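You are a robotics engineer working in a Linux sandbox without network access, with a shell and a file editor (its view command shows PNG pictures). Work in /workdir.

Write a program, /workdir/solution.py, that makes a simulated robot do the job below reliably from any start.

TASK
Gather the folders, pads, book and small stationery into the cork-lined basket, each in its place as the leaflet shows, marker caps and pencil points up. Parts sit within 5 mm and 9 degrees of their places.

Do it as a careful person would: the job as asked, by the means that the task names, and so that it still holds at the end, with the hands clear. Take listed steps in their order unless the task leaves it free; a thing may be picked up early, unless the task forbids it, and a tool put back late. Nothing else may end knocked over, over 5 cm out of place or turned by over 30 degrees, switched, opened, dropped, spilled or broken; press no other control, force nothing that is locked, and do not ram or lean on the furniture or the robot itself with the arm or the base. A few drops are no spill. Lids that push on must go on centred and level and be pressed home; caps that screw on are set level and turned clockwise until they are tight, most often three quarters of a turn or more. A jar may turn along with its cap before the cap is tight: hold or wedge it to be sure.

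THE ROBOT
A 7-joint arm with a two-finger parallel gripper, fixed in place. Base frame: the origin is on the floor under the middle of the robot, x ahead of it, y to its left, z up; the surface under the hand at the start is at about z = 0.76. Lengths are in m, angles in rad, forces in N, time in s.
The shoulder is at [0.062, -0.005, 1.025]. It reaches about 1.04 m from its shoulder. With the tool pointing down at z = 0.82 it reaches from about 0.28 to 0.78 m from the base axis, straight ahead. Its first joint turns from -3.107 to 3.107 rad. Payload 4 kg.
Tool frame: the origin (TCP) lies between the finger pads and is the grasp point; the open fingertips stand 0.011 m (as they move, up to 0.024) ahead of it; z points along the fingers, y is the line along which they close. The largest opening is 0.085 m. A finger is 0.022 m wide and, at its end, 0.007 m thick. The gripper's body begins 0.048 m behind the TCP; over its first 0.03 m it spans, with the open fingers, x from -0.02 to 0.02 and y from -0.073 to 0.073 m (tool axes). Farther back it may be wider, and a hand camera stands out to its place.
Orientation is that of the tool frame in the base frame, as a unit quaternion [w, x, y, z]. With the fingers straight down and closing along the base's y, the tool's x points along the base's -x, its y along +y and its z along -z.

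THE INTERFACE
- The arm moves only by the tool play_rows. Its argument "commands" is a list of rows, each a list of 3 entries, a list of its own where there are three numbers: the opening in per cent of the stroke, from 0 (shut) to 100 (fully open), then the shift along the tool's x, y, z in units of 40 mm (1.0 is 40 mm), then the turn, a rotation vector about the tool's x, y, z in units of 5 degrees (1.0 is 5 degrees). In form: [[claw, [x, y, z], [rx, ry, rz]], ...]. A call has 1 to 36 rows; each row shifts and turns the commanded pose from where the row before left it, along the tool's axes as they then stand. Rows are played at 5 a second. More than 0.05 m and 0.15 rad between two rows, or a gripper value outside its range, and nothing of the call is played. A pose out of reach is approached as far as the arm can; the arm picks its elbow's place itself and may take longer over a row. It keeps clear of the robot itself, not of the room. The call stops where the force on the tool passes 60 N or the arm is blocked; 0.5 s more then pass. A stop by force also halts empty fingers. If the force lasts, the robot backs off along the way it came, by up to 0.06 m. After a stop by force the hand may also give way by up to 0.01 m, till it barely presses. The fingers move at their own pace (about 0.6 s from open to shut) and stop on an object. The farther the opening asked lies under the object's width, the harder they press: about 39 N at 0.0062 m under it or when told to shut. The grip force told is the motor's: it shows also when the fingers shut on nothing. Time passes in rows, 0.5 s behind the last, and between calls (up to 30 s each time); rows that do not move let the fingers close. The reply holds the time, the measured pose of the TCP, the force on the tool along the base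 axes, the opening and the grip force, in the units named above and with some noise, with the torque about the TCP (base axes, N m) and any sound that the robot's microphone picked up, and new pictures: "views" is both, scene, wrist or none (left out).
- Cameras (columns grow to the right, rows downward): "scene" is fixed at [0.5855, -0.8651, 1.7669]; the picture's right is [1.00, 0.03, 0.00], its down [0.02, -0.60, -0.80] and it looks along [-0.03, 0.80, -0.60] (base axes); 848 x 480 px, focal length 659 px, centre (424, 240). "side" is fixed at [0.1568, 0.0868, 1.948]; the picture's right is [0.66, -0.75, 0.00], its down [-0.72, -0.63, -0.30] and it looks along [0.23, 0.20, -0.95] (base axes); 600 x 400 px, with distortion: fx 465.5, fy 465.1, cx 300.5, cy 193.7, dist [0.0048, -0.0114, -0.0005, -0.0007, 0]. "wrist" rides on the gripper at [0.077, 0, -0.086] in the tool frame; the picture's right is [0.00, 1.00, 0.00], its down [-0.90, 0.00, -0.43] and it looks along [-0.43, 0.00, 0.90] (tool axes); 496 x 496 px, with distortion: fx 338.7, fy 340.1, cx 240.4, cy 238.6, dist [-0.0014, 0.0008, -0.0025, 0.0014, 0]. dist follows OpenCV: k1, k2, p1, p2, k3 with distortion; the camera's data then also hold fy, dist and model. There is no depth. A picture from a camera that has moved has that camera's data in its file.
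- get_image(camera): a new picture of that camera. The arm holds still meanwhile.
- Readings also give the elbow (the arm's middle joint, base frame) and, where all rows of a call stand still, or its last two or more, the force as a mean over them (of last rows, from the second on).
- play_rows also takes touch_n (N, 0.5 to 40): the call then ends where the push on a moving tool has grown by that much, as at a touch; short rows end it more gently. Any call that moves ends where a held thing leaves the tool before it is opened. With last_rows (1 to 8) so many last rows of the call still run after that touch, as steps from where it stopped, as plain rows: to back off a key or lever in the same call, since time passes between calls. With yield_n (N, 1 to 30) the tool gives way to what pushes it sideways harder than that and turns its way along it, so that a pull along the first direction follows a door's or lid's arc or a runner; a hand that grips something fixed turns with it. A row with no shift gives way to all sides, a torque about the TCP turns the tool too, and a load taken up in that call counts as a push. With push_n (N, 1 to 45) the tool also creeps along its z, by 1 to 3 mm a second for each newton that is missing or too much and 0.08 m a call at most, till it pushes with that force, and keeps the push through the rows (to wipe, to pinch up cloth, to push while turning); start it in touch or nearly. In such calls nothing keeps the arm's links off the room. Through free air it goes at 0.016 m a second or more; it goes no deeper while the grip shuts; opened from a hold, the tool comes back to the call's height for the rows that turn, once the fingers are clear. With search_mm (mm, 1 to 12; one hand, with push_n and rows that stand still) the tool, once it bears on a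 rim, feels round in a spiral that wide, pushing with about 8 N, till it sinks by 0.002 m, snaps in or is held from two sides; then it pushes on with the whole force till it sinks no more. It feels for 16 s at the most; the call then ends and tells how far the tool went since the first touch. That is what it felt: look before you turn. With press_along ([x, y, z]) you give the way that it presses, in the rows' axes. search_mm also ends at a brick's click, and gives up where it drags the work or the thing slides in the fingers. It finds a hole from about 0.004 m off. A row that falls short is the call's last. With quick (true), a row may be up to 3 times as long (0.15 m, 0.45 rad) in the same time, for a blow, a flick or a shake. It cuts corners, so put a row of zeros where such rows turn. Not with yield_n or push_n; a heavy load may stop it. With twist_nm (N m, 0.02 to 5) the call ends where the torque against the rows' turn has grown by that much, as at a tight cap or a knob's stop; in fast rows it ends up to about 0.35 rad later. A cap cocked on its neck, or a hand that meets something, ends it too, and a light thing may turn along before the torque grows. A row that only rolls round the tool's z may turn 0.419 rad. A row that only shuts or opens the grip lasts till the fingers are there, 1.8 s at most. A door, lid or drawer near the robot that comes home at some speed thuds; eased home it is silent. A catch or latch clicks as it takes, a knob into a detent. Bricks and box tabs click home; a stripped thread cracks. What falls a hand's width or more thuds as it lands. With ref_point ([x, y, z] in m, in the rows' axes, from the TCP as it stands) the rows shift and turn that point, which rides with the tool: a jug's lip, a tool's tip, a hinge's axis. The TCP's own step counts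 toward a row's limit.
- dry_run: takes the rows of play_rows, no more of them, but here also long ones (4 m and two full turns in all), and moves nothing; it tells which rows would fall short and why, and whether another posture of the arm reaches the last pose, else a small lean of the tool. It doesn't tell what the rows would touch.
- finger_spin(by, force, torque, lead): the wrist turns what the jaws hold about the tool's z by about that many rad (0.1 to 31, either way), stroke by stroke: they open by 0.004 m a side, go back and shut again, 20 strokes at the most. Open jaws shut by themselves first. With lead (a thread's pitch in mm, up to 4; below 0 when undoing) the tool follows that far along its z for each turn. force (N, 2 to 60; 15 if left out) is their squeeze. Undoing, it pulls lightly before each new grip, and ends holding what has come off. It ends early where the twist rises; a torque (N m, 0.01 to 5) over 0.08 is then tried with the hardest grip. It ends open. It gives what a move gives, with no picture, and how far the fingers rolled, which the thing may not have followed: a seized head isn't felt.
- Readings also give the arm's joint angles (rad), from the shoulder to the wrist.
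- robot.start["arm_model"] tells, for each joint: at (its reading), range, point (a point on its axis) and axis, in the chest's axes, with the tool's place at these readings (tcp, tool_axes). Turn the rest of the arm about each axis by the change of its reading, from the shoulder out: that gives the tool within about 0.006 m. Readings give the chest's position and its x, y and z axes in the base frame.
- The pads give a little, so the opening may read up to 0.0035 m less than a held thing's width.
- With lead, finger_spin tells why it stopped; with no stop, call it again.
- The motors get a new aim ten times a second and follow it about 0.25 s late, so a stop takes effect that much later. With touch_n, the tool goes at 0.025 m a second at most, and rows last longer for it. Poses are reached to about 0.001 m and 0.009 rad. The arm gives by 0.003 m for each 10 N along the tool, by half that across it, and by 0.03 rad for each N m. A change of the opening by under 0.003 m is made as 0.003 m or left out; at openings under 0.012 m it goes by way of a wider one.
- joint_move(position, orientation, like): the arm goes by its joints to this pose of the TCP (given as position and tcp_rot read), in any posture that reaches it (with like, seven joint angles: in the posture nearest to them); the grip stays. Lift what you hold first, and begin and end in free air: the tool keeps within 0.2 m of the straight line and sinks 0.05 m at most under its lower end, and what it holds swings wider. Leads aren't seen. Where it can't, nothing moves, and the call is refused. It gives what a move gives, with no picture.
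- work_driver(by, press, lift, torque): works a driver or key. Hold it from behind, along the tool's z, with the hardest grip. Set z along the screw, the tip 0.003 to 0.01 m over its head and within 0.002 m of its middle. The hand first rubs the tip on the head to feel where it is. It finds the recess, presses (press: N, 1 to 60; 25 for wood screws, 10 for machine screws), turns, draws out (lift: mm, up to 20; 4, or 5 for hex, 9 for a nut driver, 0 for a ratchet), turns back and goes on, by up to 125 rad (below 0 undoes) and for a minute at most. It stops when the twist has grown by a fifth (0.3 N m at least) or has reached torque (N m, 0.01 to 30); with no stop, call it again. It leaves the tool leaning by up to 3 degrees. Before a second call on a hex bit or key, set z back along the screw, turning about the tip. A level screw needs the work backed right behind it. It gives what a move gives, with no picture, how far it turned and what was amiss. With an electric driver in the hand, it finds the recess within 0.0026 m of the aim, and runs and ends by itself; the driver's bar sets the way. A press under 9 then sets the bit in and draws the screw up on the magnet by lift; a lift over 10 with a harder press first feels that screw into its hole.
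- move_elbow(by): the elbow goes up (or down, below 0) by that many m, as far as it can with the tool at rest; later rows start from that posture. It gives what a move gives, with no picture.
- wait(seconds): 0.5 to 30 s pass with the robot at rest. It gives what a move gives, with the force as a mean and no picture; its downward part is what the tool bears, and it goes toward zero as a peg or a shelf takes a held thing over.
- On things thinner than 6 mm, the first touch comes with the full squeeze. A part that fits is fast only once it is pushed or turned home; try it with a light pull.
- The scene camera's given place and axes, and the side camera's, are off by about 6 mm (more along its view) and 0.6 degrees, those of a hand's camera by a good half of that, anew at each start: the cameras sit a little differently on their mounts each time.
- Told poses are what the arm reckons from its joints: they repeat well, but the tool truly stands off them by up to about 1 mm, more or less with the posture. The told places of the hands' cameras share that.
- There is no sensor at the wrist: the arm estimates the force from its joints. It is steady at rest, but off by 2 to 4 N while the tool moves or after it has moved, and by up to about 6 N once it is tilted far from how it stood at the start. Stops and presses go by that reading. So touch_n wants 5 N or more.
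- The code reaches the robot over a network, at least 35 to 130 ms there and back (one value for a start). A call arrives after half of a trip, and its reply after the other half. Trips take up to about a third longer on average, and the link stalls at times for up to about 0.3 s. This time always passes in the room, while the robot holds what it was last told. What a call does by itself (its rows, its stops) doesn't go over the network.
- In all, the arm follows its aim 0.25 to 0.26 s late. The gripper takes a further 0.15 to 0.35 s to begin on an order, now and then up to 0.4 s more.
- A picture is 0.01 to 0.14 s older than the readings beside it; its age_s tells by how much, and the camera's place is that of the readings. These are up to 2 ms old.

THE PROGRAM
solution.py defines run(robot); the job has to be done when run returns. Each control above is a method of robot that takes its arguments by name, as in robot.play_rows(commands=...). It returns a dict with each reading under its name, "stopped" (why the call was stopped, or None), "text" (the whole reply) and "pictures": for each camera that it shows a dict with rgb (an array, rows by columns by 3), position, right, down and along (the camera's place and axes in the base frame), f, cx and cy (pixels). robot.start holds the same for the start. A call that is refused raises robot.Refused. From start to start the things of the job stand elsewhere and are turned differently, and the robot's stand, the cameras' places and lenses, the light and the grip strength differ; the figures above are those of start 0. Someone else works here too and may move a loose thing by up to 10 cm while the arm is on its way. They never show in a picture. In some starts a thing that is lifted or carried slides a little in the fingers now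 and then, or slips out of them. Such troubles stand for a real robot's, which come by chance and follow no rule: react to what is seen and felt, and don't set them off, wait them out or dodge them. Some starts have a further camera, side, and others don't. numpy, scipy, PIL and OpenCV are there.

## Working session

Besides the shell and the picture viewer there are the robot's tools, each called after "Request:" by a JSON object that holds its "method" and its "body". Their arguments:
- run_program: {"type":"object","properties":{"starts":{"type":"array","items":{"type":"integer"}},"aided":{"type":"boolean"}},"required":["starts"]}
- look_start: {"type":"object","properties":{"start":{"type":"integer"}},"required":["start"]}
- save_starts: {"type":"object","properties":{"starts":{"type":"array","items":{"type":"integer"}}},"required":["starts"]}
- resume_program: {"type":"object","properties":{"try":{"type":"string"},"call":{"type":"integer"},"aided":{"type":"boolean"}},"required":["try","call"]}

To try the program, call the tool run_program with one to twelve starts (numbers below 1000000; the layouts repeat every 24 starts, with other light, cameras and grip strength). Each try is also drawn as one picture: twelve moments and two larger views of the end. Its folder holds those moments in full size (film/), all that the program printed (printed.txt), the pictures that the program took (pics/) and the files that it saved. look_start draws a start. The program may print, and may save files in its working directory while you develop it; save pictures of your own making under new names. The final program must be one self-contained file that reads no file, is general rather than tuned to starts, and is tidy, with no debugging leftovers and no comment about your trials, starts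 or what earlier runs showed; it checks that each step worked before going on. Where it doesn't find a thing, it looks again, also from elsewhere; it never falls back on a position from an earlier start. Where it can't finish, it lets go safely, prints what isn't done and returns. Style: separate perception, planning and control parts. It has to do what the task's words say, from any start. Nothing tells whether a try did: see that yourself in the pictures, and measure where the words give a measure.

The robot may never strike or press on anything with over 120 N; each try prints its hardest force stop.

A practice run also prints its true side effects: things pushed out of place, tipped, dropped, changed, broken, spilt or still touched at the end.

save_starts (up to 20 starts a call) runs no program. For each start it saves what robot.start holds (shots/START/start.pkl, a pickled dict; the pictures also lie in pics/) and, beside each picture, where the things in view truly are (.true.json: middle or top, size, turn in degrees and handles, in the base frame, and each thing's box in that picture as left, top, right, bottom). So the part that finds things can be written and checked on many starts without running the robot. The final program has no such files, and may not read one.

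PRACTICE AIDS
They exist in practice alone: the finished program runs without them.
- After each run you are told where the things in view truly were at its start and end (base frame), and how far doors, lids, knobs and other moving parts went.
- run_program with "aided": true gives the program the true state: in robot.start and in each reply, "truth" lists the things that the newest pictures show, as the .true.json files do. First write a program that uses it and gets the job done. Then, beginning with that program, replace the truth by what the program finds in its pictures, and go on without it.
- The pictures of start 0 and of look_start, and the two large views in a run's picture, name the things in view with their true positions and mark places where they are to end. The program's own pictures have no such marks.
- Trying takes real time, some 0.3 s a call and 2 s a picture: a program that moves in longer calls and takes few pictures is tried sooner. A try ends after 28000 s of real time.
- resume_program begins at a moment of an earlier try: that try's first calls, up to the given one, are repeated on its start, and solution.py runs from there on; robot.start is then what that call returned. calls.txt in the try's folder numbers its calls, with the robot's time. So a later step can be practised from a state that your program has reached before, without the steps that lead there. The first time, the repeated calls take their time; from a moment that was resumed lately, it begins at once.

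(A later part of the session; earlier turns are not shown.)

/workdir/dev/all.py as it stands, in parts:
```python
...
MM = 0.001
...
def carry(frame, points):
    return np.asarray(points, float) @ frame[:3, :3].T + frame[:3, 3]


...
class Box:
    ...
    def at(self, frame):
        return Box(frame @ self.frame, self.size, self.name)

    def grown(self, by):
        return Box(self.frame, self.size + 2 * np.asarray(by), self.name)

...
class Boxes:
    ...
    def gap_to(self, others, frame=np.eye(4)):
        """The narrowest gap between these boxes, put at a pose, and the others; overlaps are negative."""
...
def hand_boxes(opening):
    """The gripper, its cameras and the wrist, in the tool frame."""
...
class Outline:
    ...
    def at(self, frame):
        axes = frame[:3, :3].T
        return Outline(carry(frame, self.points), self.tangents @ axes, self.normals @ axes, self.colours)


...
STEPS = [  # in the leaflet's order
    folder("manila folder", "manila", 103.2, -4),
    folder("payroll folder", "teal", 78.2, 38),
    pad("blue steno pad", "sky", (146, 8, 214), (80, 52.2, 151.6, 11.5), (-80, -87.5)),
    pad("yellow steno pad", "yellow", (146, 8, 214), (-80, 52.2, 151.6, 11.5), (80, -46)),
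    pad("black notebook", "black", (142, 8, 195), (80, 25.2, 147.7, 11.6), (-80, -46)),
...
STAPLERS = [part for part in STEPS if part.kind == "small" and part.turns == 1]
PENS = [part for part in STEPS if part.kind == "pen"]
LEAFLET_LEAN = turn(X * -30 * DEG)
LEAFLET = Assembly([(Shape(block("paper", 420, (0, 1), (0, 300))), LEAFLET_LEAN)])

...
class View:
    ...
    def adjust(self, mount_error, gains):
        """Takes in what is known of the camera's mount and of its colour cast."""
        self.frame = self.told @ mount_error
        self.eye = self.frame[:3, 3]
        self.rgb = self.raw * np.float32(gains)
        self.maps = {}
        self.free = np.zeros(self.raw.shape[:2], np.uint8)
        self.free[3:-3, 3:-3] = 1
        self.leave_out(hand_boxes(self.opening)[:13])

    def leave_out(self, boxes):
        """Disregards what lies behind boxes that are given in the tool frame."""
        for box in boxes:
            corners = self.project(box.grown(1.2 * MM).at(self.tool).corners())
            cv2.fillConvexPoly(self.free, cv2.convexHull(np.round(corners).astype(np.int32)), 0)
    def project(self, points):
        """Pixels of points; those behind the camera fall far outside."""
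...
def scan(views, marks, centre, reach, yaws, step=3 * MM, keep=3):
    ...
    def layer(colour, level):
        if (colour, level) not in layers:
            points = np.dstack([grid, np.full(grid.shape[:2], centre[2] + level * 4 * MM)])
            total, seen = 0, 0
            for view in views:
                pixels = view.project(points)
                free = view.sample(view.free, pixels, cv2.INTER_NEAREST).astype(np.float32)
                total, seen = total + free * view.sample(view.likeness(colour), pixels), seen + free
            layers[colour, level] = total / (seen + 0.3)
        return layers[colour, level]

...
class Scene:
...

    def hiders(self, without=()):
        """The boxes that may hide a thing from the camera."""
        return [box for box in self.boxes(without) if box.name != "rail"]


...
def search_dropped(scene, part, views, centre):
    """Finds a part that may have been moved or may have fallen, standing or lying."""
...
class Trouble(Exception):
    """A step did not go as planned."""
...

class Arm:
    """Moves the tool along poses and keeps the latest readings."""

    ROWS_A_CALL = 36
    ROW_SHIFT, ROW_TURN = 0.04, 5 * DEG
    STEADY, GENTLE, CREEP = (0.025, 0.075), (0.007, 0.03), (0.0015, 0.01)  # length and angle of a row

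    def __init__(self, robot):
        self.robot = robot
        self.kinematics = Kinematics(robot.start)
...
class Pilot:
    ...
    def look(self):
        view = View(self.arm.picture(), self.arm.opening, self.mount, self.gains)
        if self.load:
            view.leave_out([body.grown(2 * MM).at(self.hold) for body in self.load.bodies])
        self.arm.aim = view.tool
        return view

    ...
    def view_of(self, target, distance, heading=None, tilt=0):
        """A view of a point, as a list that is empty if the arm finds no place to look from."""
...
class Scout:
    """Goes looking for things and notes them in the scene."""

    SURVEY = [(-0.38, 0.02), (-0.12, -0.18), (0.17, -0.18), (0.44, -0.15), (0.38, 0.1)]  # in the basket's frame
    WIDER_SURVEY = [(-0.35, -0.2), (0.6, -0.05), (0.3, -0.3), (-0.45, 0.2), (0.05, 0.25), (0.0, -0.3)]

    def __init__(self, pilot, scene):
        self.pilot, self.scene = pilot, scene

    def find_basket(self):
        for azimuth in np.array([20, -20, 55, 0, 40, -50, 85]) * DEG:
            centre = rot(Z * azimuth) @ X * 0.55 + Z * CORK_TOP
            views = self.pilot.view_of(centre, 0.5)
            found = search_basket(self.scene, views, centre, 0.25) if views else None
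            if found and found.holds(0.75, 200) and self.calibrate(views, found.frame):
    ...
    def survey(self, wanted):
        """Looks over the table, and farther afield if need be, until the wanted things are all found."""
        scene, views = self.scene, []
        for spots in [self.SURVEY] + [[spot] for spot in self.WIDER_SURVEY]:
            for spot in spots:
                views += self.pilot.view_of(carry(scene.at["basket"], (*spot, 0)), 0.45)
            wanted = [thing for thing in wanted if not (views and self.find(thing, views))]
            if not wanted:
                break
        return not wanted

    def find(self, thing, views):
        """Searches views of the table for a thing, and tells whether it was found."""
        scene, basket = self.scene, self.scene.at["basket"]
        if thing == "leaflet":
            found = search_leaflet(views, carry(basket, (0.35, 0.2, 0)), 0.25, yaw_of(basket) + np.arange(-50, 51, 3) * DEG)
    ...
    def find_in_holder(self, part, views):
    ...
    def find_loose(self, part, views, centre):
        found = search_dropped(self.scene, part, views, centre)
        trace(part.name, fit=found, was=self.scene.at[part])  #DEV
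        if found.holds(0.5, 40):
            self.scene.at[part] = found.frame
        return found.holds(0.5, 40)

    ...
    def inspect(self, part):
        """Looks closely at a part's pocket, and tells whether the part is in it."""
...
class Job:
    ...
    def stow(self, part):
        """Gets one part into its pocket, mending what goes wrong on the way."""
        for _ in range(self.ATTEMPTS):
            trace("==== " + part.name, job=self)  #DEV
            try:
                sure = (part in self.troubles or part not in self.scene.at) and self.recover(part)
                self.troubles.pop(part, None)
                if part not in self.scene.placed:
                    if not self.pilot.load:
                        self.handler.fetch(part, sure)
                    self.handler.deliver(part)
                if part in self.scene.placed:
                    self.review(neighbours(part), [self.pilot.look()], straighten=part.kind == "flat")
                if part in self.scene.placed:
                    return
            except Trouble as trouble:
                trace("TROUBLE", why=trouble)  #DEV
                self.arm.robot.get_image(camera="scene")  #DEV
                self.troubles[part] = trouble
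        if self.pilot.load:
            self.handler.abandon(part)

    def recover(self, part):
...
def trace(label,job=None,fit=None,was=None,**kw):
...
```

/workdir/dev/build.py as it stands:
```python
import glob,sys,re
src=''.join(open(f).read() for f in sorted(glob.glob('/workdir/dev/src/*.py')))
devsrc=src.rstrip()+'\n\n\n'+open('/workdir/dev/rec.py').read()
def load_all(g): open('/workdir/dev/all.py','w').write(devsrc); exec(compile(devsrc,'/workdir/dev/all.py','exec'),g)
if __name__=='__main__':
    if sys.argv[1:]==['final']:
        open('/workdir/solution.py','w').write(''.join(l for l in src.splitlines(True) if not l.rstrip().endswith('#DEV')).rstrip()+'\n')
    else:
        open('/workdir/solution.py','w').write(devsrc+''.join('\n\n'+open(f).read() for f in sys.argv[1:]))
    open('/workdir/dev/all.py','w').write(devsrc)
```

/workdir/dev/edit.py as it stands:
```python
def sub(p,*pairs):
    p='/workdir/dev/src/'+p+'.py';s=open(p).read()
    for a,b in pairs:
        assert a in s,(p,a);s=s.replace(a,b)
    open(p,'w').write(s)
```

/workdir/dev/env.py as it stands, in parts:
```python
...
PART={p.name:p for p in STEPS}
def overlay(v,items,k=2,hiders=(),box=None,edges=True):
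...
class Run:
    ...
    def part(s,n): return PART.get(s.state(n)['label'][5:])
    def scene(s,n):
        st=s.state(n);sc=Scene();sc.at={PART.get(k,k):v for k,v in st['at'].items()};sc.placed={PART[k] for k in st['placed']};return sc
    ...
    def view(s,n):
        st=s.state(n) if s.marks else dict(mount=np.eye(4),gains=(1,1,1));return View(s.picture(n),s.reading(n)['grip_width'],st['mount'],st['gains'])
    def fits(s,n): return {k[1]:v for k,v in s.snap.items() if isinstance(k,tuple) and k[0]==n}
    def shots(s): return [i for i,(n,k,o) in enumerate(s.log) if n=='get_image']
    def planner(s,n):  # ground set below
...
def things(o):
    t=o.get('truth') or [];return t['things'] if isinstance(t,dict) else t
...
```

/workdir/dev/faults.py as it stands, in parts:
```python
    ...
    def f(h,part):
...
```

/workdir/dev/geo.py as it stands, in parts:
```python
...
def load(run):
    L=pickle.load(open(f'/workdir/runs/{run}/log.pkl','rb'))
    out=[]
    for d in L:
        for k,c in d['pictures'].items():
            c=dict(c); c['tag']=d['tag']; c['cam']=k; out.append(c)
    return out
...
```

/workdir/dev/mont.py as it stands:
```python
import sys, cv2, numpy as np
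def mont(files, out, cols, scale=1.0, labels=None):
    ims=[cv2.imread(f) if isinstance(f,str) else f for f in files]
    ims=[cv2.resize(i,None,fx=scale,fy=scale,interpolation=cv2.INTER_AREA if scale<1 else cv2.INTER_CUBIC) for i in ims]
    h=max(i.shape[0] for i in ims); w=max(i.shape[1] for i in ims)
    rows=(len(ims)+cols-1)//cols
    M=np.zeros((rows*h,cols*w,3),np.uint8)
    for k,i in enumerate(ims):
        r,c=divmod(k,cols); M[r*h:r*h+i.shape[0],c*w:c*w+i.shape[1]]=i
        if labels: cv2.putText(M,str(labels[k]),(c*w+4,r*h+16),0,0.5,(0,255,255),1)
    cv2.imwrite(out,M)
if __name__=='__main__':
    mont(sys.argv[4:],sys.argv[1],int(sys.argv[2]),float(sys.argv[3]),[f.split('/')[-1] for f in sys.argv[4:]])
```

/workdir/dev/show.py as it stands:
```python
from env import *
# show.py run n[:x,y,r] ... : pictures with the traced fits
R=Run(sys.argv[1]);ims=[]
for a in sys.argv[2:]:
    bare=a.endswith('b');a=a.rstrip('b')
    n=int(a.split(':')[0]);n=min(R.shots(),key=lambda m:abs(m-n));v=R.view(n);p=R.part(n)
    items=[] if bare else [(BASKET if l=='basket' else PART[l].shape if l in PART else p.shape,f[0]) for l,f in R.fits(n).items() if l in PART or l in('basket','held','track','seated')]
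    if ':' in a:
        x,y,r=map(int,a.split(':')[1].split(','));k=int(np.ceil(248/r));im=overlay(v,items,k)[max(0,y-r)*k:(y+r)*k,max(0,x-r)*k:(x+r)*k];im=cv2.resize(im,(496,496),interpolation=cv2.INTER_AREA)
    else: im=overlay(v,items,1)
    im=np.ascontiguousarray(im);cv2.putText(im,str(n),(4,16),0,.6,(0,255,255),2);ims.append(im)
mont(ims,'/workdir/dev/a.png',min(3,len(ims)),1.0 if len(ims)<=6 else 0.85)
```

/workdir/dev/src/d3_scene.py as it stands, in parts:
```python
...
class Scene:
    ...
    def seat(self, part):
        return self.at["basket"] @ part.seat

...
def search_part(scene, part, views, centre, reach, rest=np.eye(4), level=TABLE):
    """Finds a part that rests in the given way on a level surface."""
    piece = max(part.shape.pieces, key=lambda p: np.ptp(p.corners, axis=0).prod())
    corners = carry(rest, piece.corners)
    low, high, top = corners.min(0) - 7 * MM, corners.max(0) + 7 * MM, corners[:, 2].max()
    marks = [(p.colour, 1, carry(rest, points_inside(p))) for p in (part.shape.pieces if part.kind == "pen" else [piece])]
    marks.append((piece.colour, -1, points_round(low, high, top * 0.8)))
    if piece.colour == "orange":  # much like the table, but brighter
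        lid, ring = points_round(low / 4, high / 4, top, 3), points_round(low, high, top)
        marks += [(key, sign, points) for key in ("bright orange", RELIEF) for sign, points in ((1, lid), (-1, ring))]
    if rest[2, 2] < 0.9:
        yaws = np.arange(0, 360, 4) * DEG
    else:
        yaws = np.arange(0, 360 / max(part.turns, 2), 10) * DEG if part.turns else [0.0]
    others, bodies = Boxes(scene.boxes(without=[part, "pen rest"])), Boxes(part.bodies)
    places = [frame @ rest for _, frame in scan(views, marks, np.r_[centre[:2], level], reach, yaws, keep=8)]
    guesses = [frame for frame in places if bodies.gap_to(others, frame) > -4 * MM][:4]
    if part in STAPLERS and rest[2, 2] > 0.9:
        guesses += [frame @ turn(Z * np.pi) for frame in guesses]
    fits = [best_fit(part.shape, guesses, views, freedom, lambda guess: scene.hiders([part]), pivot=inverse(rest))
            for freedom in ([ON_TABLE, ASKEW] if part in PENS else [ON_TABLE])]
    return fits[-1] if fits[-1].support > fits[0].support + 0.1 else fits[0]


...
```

```bash
cd /workdir/dev; python3 show.py 014_start32 31 50 52 104 111 165; python3 - <<'E'
from env import *
R=Run('014_start32')
for n in [0]+R.shots():
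    if n>215: break
    o=R.log[n][2];T=things(o)
    print(n,[(t['name'],np.round(t['centre'],3).tolist()) for t in T if 'pencil' in t['name'] or 'red marker' in t['name']])
E
```

```text
0 [('pencil', [0.672, 0.14, 0.779]), ('pencil', [0.719, 0.075, 0.779])]
5 [('pencil', [0.672, 0.14, 0.779]), ('pencil', [0.719, 0.075, 0.779])]
7 [('pencil', [0.672, 0.14, 0.779]), ('pencil', [0.719, 0.075, 0.779])]
9 [('pencil', [0.672, 0.14, 0.779]), ('pencil', [0.719, 0.075, 0.779])]
11 [('pencil', [0.672, 0.14, 0.779]), ('pencil', [0.719, 0.075, 0.779])]
14 [('pencil', [0.672, 0.14, 0.779]), ('pencil', [0.719, 0.075, 0.779])]
17 [('pencil', [0.672, 0.14, 0.779]), ('pencil', [0.719, 0.075, 0.779])]
21 [('pencil', [0.672, 0.14, 0.779]), ('pencil', [0.719, 0.075, 0.779])]
24 [('pencil', [0.672, 0.14, 0.779]), ('pencil', [0.719, 0.075, 0.779])]
26 [('pencil', [0.672, 0.14, 0.779]), ('pencil', [0.719, 0.075, 0.779])]
28 [('pencil', [0.672, 0.14, 0.779]), ('pencil', [0.719, 0.075, 0.779])]
31 [('pencil', [0.672, 0.14, 0.779]), ('pencil', [0.719, 0.075, 0.779])]
33 [('pencil', [0.672, 0.14, 0.779]), ('pencil', [0.719, 0.075, 0.779])]
43 [('pencil', [0.639, 0.131, 0.787]), ('pencil', [0.719, 0.074, 0.779])]
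48 [('pencil', [0.639, 0.131, 0.787]), ('pencil', [0.719, 0.074, 0.779])]
50 [('pencil', [0.639, 0.131, 0.787]), ('pencil', [0.719, 0.074, 0.779])]
52 [('pencil', [0.639, 0.131, 0.787]), ('pencil', [0.719, 0.074, 0.779])]
56 [('pencil', [0.639, 0.131, 0.787]), ('pencil', [0.719, 0.074, 0.779])]
58 [('pencil', [0.639, 0.131, 0.787]), ('pencil', [0.719, 0.074, 0.779])]
70 [('pencil', [0.641, 0.128, 0.786]), ('pencil', [0.538, 0.296, 1.156])]
72 [('pencil', [0.641, 0.128, 0.786]), ('pencil', [0.537, 0.294, 0.922])]
95 [('pencil', [0.641, 0.128, 0.786]), ('pencil', [0.547, 0.295, 0.861])]
104 [('pencil', [0.641, 0.128, 0.786]), ('pencil', [0.547, 0.295, 0.861])]
106 [('pencil', [0.641, 0.128, 0.786]), ('pencil', [0.547, 0.295, 0.861])]
109 [('pencil', [0.641, 0.128, 0.786]), ('pencil', [0.547, 0.295, 0.861])]
111 [('pencil', [0.641, 0.128, 0.786]), ('pencil', [0.547, 0.295, 0.861])]
115 [('pencil', [0.641, 0.128, 0.786]), ('pencil', [0.547, 0.295, 0.861])]
117 [('pencil', [0.641, 0.128, 0.786]), ('pencil', [0.547, 0.295, 0.861])]
121 [('pencil', [0.641, 0.128, 0.786]), ('pencil', [0.547, 0.295, 0.861])]
123 [('pencil', [0.641, 0.128, 0.786]), ('pencil', [0.547, 0.295, 0.861])]
127 [('pencil', [0.641, 0.128, 0.786]), ('pencil', [0.547, 0.295, 0.861])]
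129 [('pencil', [0.641, 0.128, 0.786]), ('pencil', [0.547, 0.295, 0.861])]
144 [('pencil', [0.809, 0.232, 0.764]), ('pencil', [0.547, 0.295, 0.861])]
152 [('pencil', [0.809, 0.232, 0.764]), ('pencil', [0.547, 0.295, 0.861])]
154 [('pencil', [0.809, 0.232, 0.764]), ('pencil', [0.547, 0.295, 0.861])]
155 [('pencil', [0.809, 0.232, 0.764]), ('pencil', [0.547, 0.295, 0.861])]
158 [('pencil', [0.809, 0.232, 0.764]), ('pencil', [0.547, 0.295, 0.861])]
161 [('pencil', [0.809, 0.232, 0.764]), ('pencil', [0.547, 0.295, 0.861])]
162 [('pencil', [0.809, 0.232, 0.764]), ('pencil', [0.547, 0.295, 0.861])]
165 [('pencil', [0.809, 0.232, 0.764]), ('pencil', [0.547, 0.295, 0.861])]
167 [('pencil', [0.809, 0.232, 0.764]), ('pencil', [0.547, 0.295, 0.861])]
170 [('pencil', [0.809, 0.232, 0.764]), ('pencil', [0.547, 0.295, 0.861])]
172 [('pencil', [0.809, 0.232, 0.764]), ('pencil', [0.547, 0.295, 0.861])]
176 [('pencil', [0.809, 0.232, 0.764]), ('pencil', [0.547, 0.295, 0.861])]
178 [('pencil', [0.809, 0.232, 0.764]), ('pencil', [0.547, 0.295, 0.861])]
191 [('pencil', [0.809, 0.232, 0.764]), ('pencil', [0.547, 0.295, 0.861])]
200 [('pencil', [0.809, 0.232, 0.764]), ('pencil', [0.547, 0.295, 0.861])]
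202 [('pencil', [0.809, 0.232, 0.764]), ('pencil', [0.547, 0.295, 0.861])]
205 [('pencil', [0.809, 0.232, 0.764]), ('pencil', [0.547, 0.295, 0.861])]
208 [('pencil', [0.809, 0.232, 0.764]), ('pencil', [0.547, 0.295, 0.861])]
209 [('pencil', [0.809, 0.232, 0.764]), ('pencil', [0.547, 0.295, 0.861])]
211 [('pencil', [0.809, 0.232, 0.764]), ('pencil', [0.547, 0.295, 0.861])]
213 [('pencil', [0.809, 0.232, 0.764]), ('pencil', [0.547, 0.295, 0.861])]
```

View /workdir/dev/a.png

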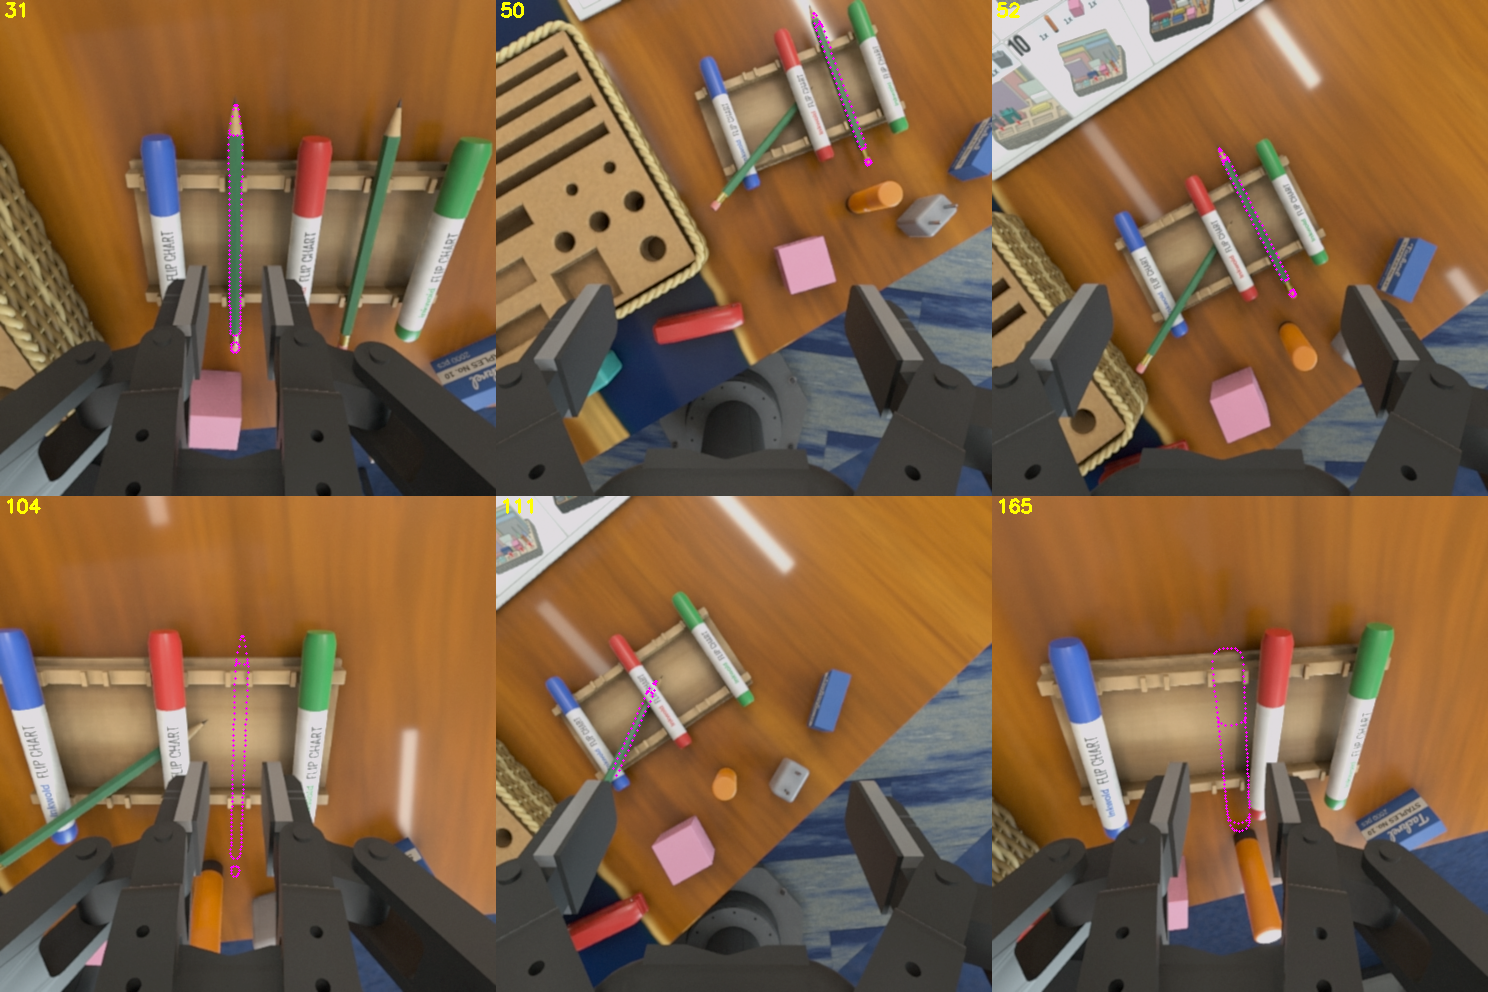

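```bash
cd /workdir; grep -A6 -m1 "TROUBLE why it slipped" <(awk '$1>=258' runs/014_start35/trace.txt) | cut -c1-120; awk '$1>=256 && $1<=283' runs/014_start33/trace.txt | cut -c1-120; awk '$1>=273 && $1<=326' runs/014_start31/trace.txt | cut -c1-120; cd dev; python3 - <<'E'
from env import *
ims=[]
for r,ns in (('014_start35',(267,270)),('014_start33',(266,279)),('014_start31',(281,290))):
    R=Run(r)
    for n in ns:
        n=min(R.shots(),key=lambda m:abs(m-n));v=R.view(n);p=R.part(n)
        items=[(PART[l].shape if l in PART else p.shape,f[0]) for l,f in R.fits(n).items() if l in PART or l in('track','near')]
        im=np.ascontiguousarray(overlay(v,items,1));cv2.putText(im,r[-2:]+' '+str(n),(4,16),0,.6,(0,255,255),2);ims.append(im)
mont(ims,'/workdir/dev/a.png',3,1.0)
E
```

```text
 263 TROUBLE why it slipped from the fingers
 264 ==== teal charger t=577 wall 577 cpu 37
 271 teal charger sup 0.30 n 64 d -9.6 -10.3 -0.0 r 0.1 0.0 -2.1
 273 teal charger sup 0.19 n 97 d -16.2 16.3 0.0 r 0.1 0.0 3.1
 276 teal charger sup 0.20 n 123 d 0.8 -10.9 -0.0 r 0.1 -0.2 174.4
 289 teal charger sup 0.00 n 0
 292 teal charger sup 0.00 n 0
 258 TROUBLE why it slipped from the fingers
 259 ==== teal charger t=577 wall 621 cpu 69
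 266 teal charger sup 0.83 n 64 d 35.6 0.2 10.9 r 29.8 -110.3 -110.3
 266 plan cost 15.9 final False short -43.0 lean 0.1
 270 track sup 0.86 n 67 d 0.9 0.1 -1.8 r 0.0 -0.9 0.0
 272 near sup 0.81 n 83 d -0.1 0.1 0.4 r 0.0 1.1 -0.0
 275 grip width 39.6 want 38.0
 281 STOP call play_rows why stopped in row 7: the force on the tool changed by as much as was aske force 2.6 -0.6 3.8
 282 TROUBLE why the way down was not free
 283 ==== teal charger t=658 wall 724 cpu 101
 273 TROUBLE why it slipped from the fingers
 274 ==== teal charger t=687 wall 670 cpu 46
 286 teal charger sup 0.42 n 65 d 60.1 25.3 -1.2 r 0.0 -0.0 -131.2
 289 teal charger sup 0.37 n 101 d 57.8 22.2 -1.1 r 0.0 -0.0 -127.1
 292 teal charger sup 0.44 n 132 d 60.0 24.2 -1.2 r -0.0 -0.0 48.5
 308 teal charger sup 0.60 n 108
 308 plan cost 1.3 final True short 2.0 lean 0.0
 312 track sup 0.69 n 61 d 3.0 0.2 -0.0 r -0.0 -0.0 -1.1
 314 near sup 0.63 n 78 d -0.4 0.4 -0.3 r -0.0 0.0 -0.1
 317 grip width 24.0 want 24.0
 322 basket sup 0.94 n 511 d -0.2 0.3 0.0 r 0.0 0.0 -0.0
 324 basket sup 0.83 n 309 d -0.2 -0.2 0.0 r 0.0 0.0 -0.1
 326 STOP call play_rows why stopped in row 11: the force on the tool changed by as much as was ask force 1.1 -0.3 1.5
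 326 insert aside 0.0 0.0 -0.0 sunk -2.3 of 12.2 stopped TrueTraceback (most recent call last):
  File "<stdin>", line 6, in <module>
  File "/workdir/dev/env.py", line 49, in view
    st=s.state(n) if s.marks else dict(mount=np.eye(4),gains=(1,1,1));return View(s.picture(n),s.reading(n)['grip_width'],st['mount'],st['gains'])
                                                                                  ~~~~~~~~~^^^
  File "/workdir/dev/env.py", line 47, in picture
    p=dict(s.log[n][2]['pictures'][cam]);p['rgb']=cv2.imdecode(p['rgb'],1);return p
           ~~~~~~~~~~~~~~~~~~~~~~~^^^^^
KeyError: 'wrist'
```

View /workdir/dev/a.png

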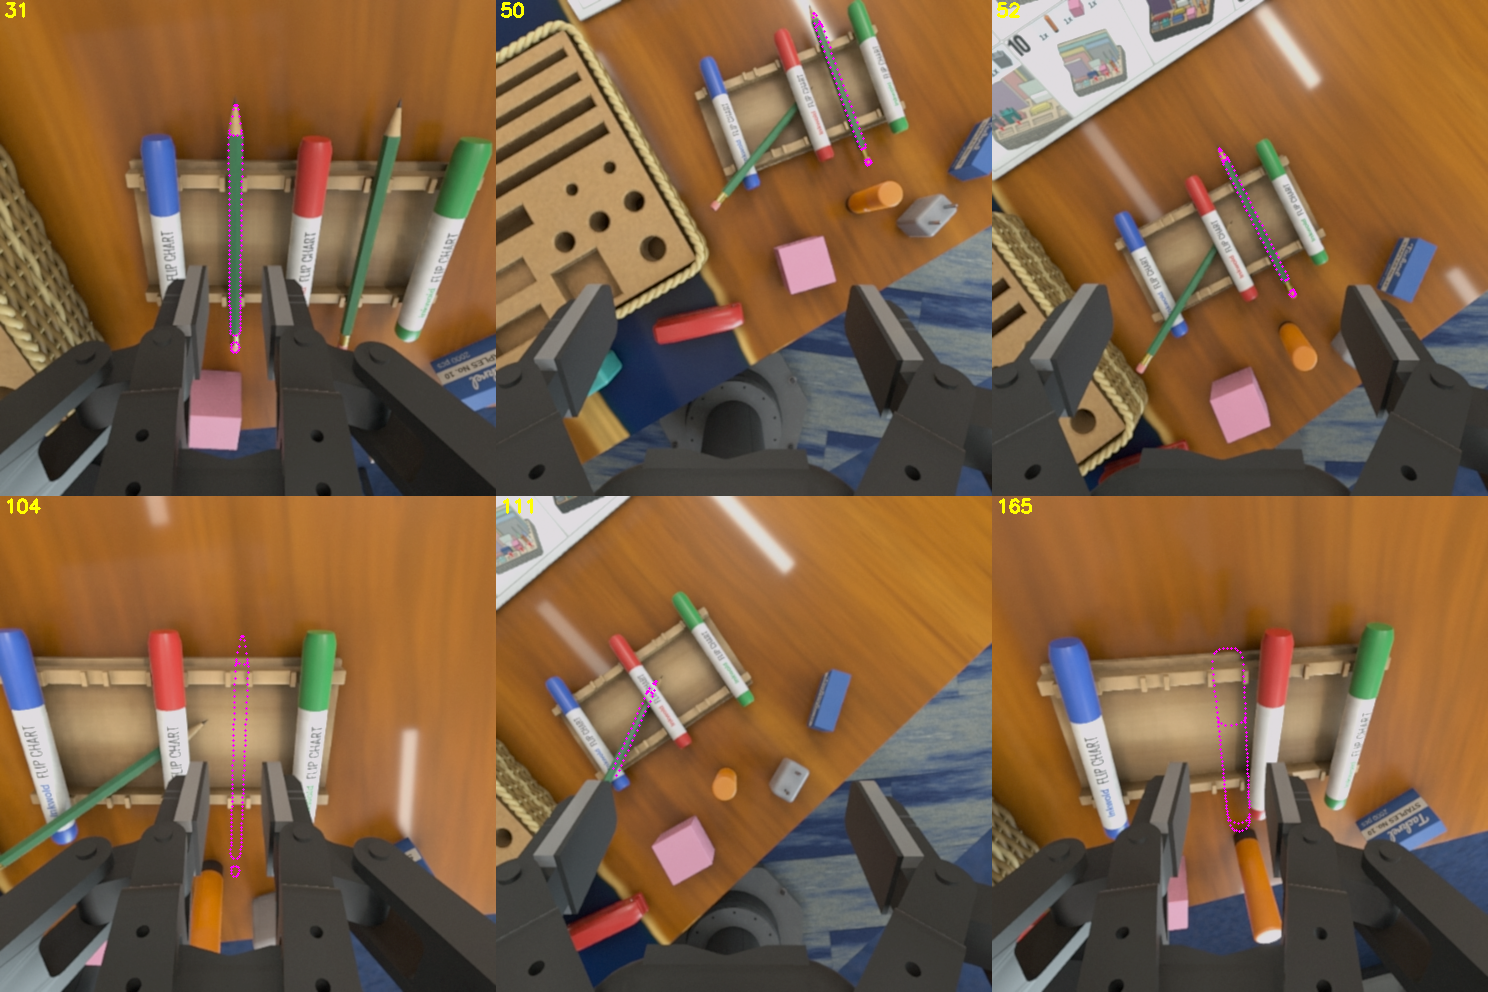

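```bash
cd /workdir/dev; sed -i "s/if n=='get_image'\]/if n=='get_image' and 'wrist' in o['pictures']]/" env.py; python3 - <<'E'
from env import *
ims=[]
for r,ns in (('014_start35',(271,273)),('014_start33',(266,272)),('014_start31',(289,314))):
    R=Run(r)
    for n in ns:
        n=min(R.shots(),key=lambda m:abs(m-n));v=R.view(n);p=R.part(n)
        items=[(PART[l].shape if l in PART else p.shape,f[0]) for l,f in R.fits(n).items() if l in PART or l in('track','near')]
        im=np.ascontiguousarray(overlay(v,items,1));cv2.putText(im,r[-2:]+' '+str(n),(4,16),0,.6,(0,255,255),2);ims.append(im)
mont(ims,'/workdir/dev/a.png',3,1.0)
E
```

```text
(no output)
```

View /workdir/dev/a.png

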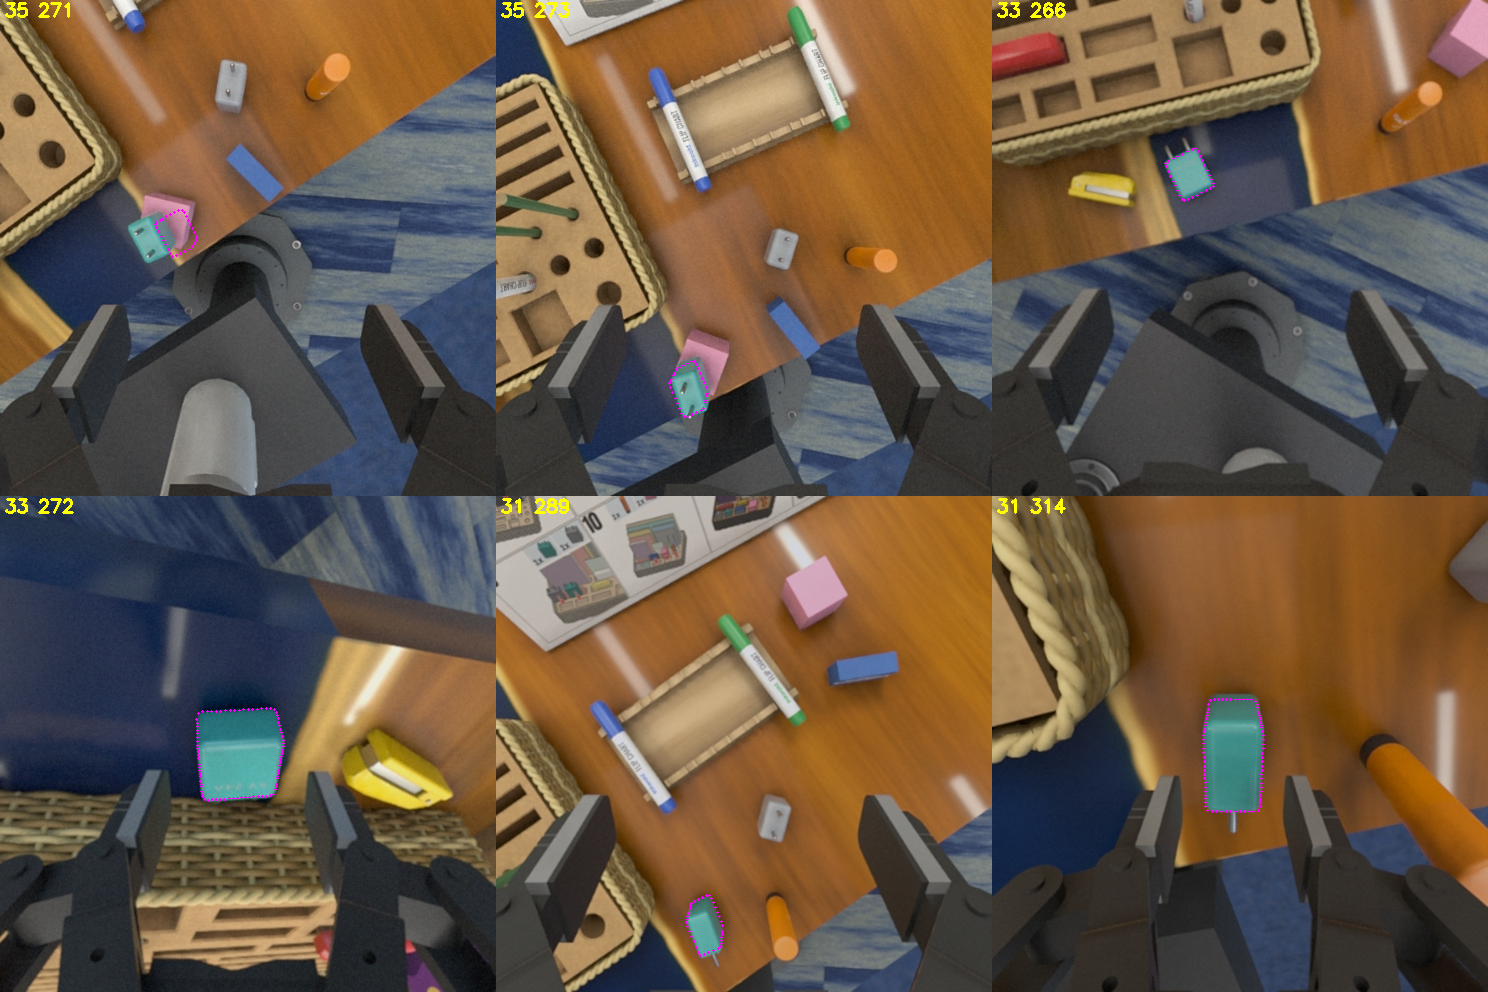

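```bash
cd /workdir/dev; cat edit.py | head -20; cp -r src src_v3; python3 - <<'E'
from edit import sub
sub('g_scout',('''        scene, views = self.scene, []
        if part in scene.at:
            centre = carry(scene.at[part], part.middle)
            if np.linalg.norm((centre - scene.seat(part)[:3, 3])[:2]) < 0.025 and self.inspect(part):
                scene.placed.add(part)
                return
            for aside in ((0.06, 0.06, 0), (-0.06, -0.06, 0), (0.1, -0.1, 0), (-0.1, 0.1, 0)):
                views += self.pilot.view_of(centre + aside, 0.36)
                if len(views) > 1 and (self.find_in_holder(part, views) or self.find_loose(part, views, centre)):
                    return
        if part.kind != "small" or not self.survey([part]):
            raise Trouble("it was not found")
''','''        scene, spots = self.scene, carry(self.scene.at["basket"], [(*spot, 0) for spot in self.SURVEY + self.WIDER_SURVEY])
        if part in scene.at:
            centre = carry(scene.at[part], part.middle)
            if np.linalg.norm((centre - scene.seat(part)[:3, 3])[:2]) < 0.025 and self.inspect(part):
                scene.placed.add(part)
                return
            if self.look_round(part, centre, self.ASIDE):
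                return
            spots = sorted(spots, key=lambda spot: np.linalg.norm(spot - centre))
        if part.kind == "small" and self.survey([part]):
            return
        if part.kind == "flat" or not any(self.look_round(part, spot, self.ASIDE[:2]) for spot in spots):
            raise Lost("it was not found")

    def look_round(self, part, centre, asides):
        """Takes more and more views about a point till the part is found, and tells whether it was."""
        views = []
        for aside in asides:
            views += self.pilot.view_of(centre + aside, 0.36)
            if len(views) > 1 and (self.find_in_holder(part, views) or self.find_loose(part, views, centre)):
                return True
        return False
'''),('''(0.05, 0.25), (0.0, -0.3)]
''','''(0.05, 0.25), (0.0, -0.3)]
    ASIDE = [(0.06, 0.06, 0), (-0.06, -0.06, 0), (0.1, -0.1, 0), (-0.1, 0.1, 0)]
'''),('trace(part.name, fit=found, was=self.scene.at[part])','trace(part.name, fit=found, was=self.scene.at.get(part))'))
sub('f_control',('''class Arm:
''','''class Lost(Trouble):
    """A part is nowhere to be seen."""


class Arm:
'''))
sub('i_job',('''                self.troubles[part] = trouble
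        if self.pilot.load:''','''                self.troubles[part] = trouble
                if isinstance(trouble, Lost):
                    break
        if self.pilot.load:'''))
sub('d3_scene',('''    guesses = [frame for frame in places if bodies.gap_to(others, frame) > -4 * MM][:4]
''','''    guesses = [frame for frame in places
               if bodies.gap_to(others, frame) > -4 * MM and not scene.shows_twin(part, frame, views[0])][:4]
'''))
E
grep -n "def search_part" -A26 src/d3_scene.py | tail -12
```

```text
def sub(p,*pairs):
    p='/workdir/dev/src/'+p+'.py';s=open(p).read()
    for a,b in pairs:
        assert a in s,(p,a);s=s.replace(a,b)
    open(p,'w').write(s)
184-    places = [frame @ rest for _, frame in scan(views, marks, np.r_[centre[:2], level], reach, yaws, keep=8)]
185-    guesses = [frame for frame in places
186-               if bodies.gap_to(others, frame) > -4 * MM and not scene.shows_twin(part, frame, views[0])][:4]
187-    if part in STAPLERS and rest[2, 2] > 0.9:
188-        guesses += [frame @ turn(Z * np.pi) for frame in guesses]
189-    fits = [best_fit(part.shape, guesses, views, freedom, lambda guess: scene.hiders([part]), pivot=inverse(rest))
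190-            for freedom in ([ON_TABLE, ASKEW] if part in PENS else [ON_TABLE])]
191-    return fits[-1] if fits[-1].support > fits[0].support + 0.1 else fits[0]
192-
193-
194-def search_dropped(scene, part, views, centre):
195-    """Finds a part that may have been moved or may have fallen, standing or lying."""
```

```bash
cd /workdir/dev; python3 - <<'E'
from edit import sub
sub('d3_scene',('''    guesses = [frame for frame in places
               if bodies.gap_to(others, frame) > -4 * MM and not scene.shows_twin(part, frame, views[0])][:4]
''','''    guesses = [frame for frame in places if bodies.gap_to(others, frame) > -4 * MM][:4]
'''),('''    def hiders(self, without=()):''','''    def doubles(self, part):
        """The boxes of the other parts that look just like this one."""
        alike = [other for other in PENCILS if part in PENCILS and other is not part and other in self.at]
        return [other.bodies[0].grown(3 * MM).at(self.at[other]) for other in alike]

    def hiders(self, without=()):'''))
sub('c2_things',('''PENS = [part for part in STEPS if part.kind == "pen"]
''','''PENS = [part for part in STEPS if part.kind == "pen"]
PENCILS = [part for part in PENS if part.name.endswith("pencil")]
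'''))
sub('d1_views',('''        self.leave_out(hand_boxes(self.opening)[:13])

    def leave_out(self, boxes):
        """Disregards what lies behind boxes that are given in the tool frame."""
        for box in boxes:
            corners = self.project(box.grown(1.2 * MM).at(self.tool).corners())''','''        self.leave_out(box.at(self.tool) for box in hand_boxes(self.opening)[:13])

    def leave_out(self, boxes):
        """Disregards these boxes and what lies behind them."""
        for box in boxes:
            corners = self.project(box.grown(1.2 * MM).corners())'''))
sub('f_control',('view.leave_out([body.grown(2 * MM).at(self.hold) for body in self.load.bodies])','view.leave_out(body.grown(2 * MM).at(view.tool @ self.hold) for body in self.load.bodies)'))
sub('g_scout',('''        found = search_dropped(self.scene, part, views, centre)
''','''        for view in views:
            view.leave_out(self.scene.doubles(part))
        found = search_dropped(self.scene, part, views, centre)
'''))
E
python3 - <<'E'
from env import *
R=Run('014_start32');sc=R.scene(50);p=PART['left pencil'];print(R.shots()[10:20])
vs=[R.view(n) for n in (48,50,52)]
for v in vs: v.leave_out(sc.doubles(p))
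c=carry(R.fits(50)['left pencil'][1],p.middle)
for k in (2,3):
    f=search_dropped(sc,p,vs[:k],c);print(f.support,f.count,carry(f.frame,p.middle),f.frame[:3,2])
E
python3 build.py; (timeout 560 python3 jit.py 0 1 2 3 8 9 10 2>&1 | tail -20)
```

```text
[31, 33, 48, 50, 52, 56, 58, 70, 72, 95]
0.3327080460722245 44 [0.6447 0.13   0.7637] [ 0.9079 -0.4192 -0.    ]
0.4496262101464281 167 [0.6439 0.1298 0.7786] [ 0.9157 -0.3921 -0.0883]
0 27s 
1 47s DETOUR yellow stapler 9.9 (g4.0 t2.4 s3.5) 19s; yellow stapler 3.5 (g1.8 t0.0 s1.7)
2 32s 
3 32s DETOUR battery pack 8.0 (g4.2 t0.0 s3.8) 2s; battery pack 1.2 (g0.3 t0.4 s0.4); yellow stapler 12.9 (g5.7 t2.1 s5.1)
8 38s 
9 40s 
10 30s 
```

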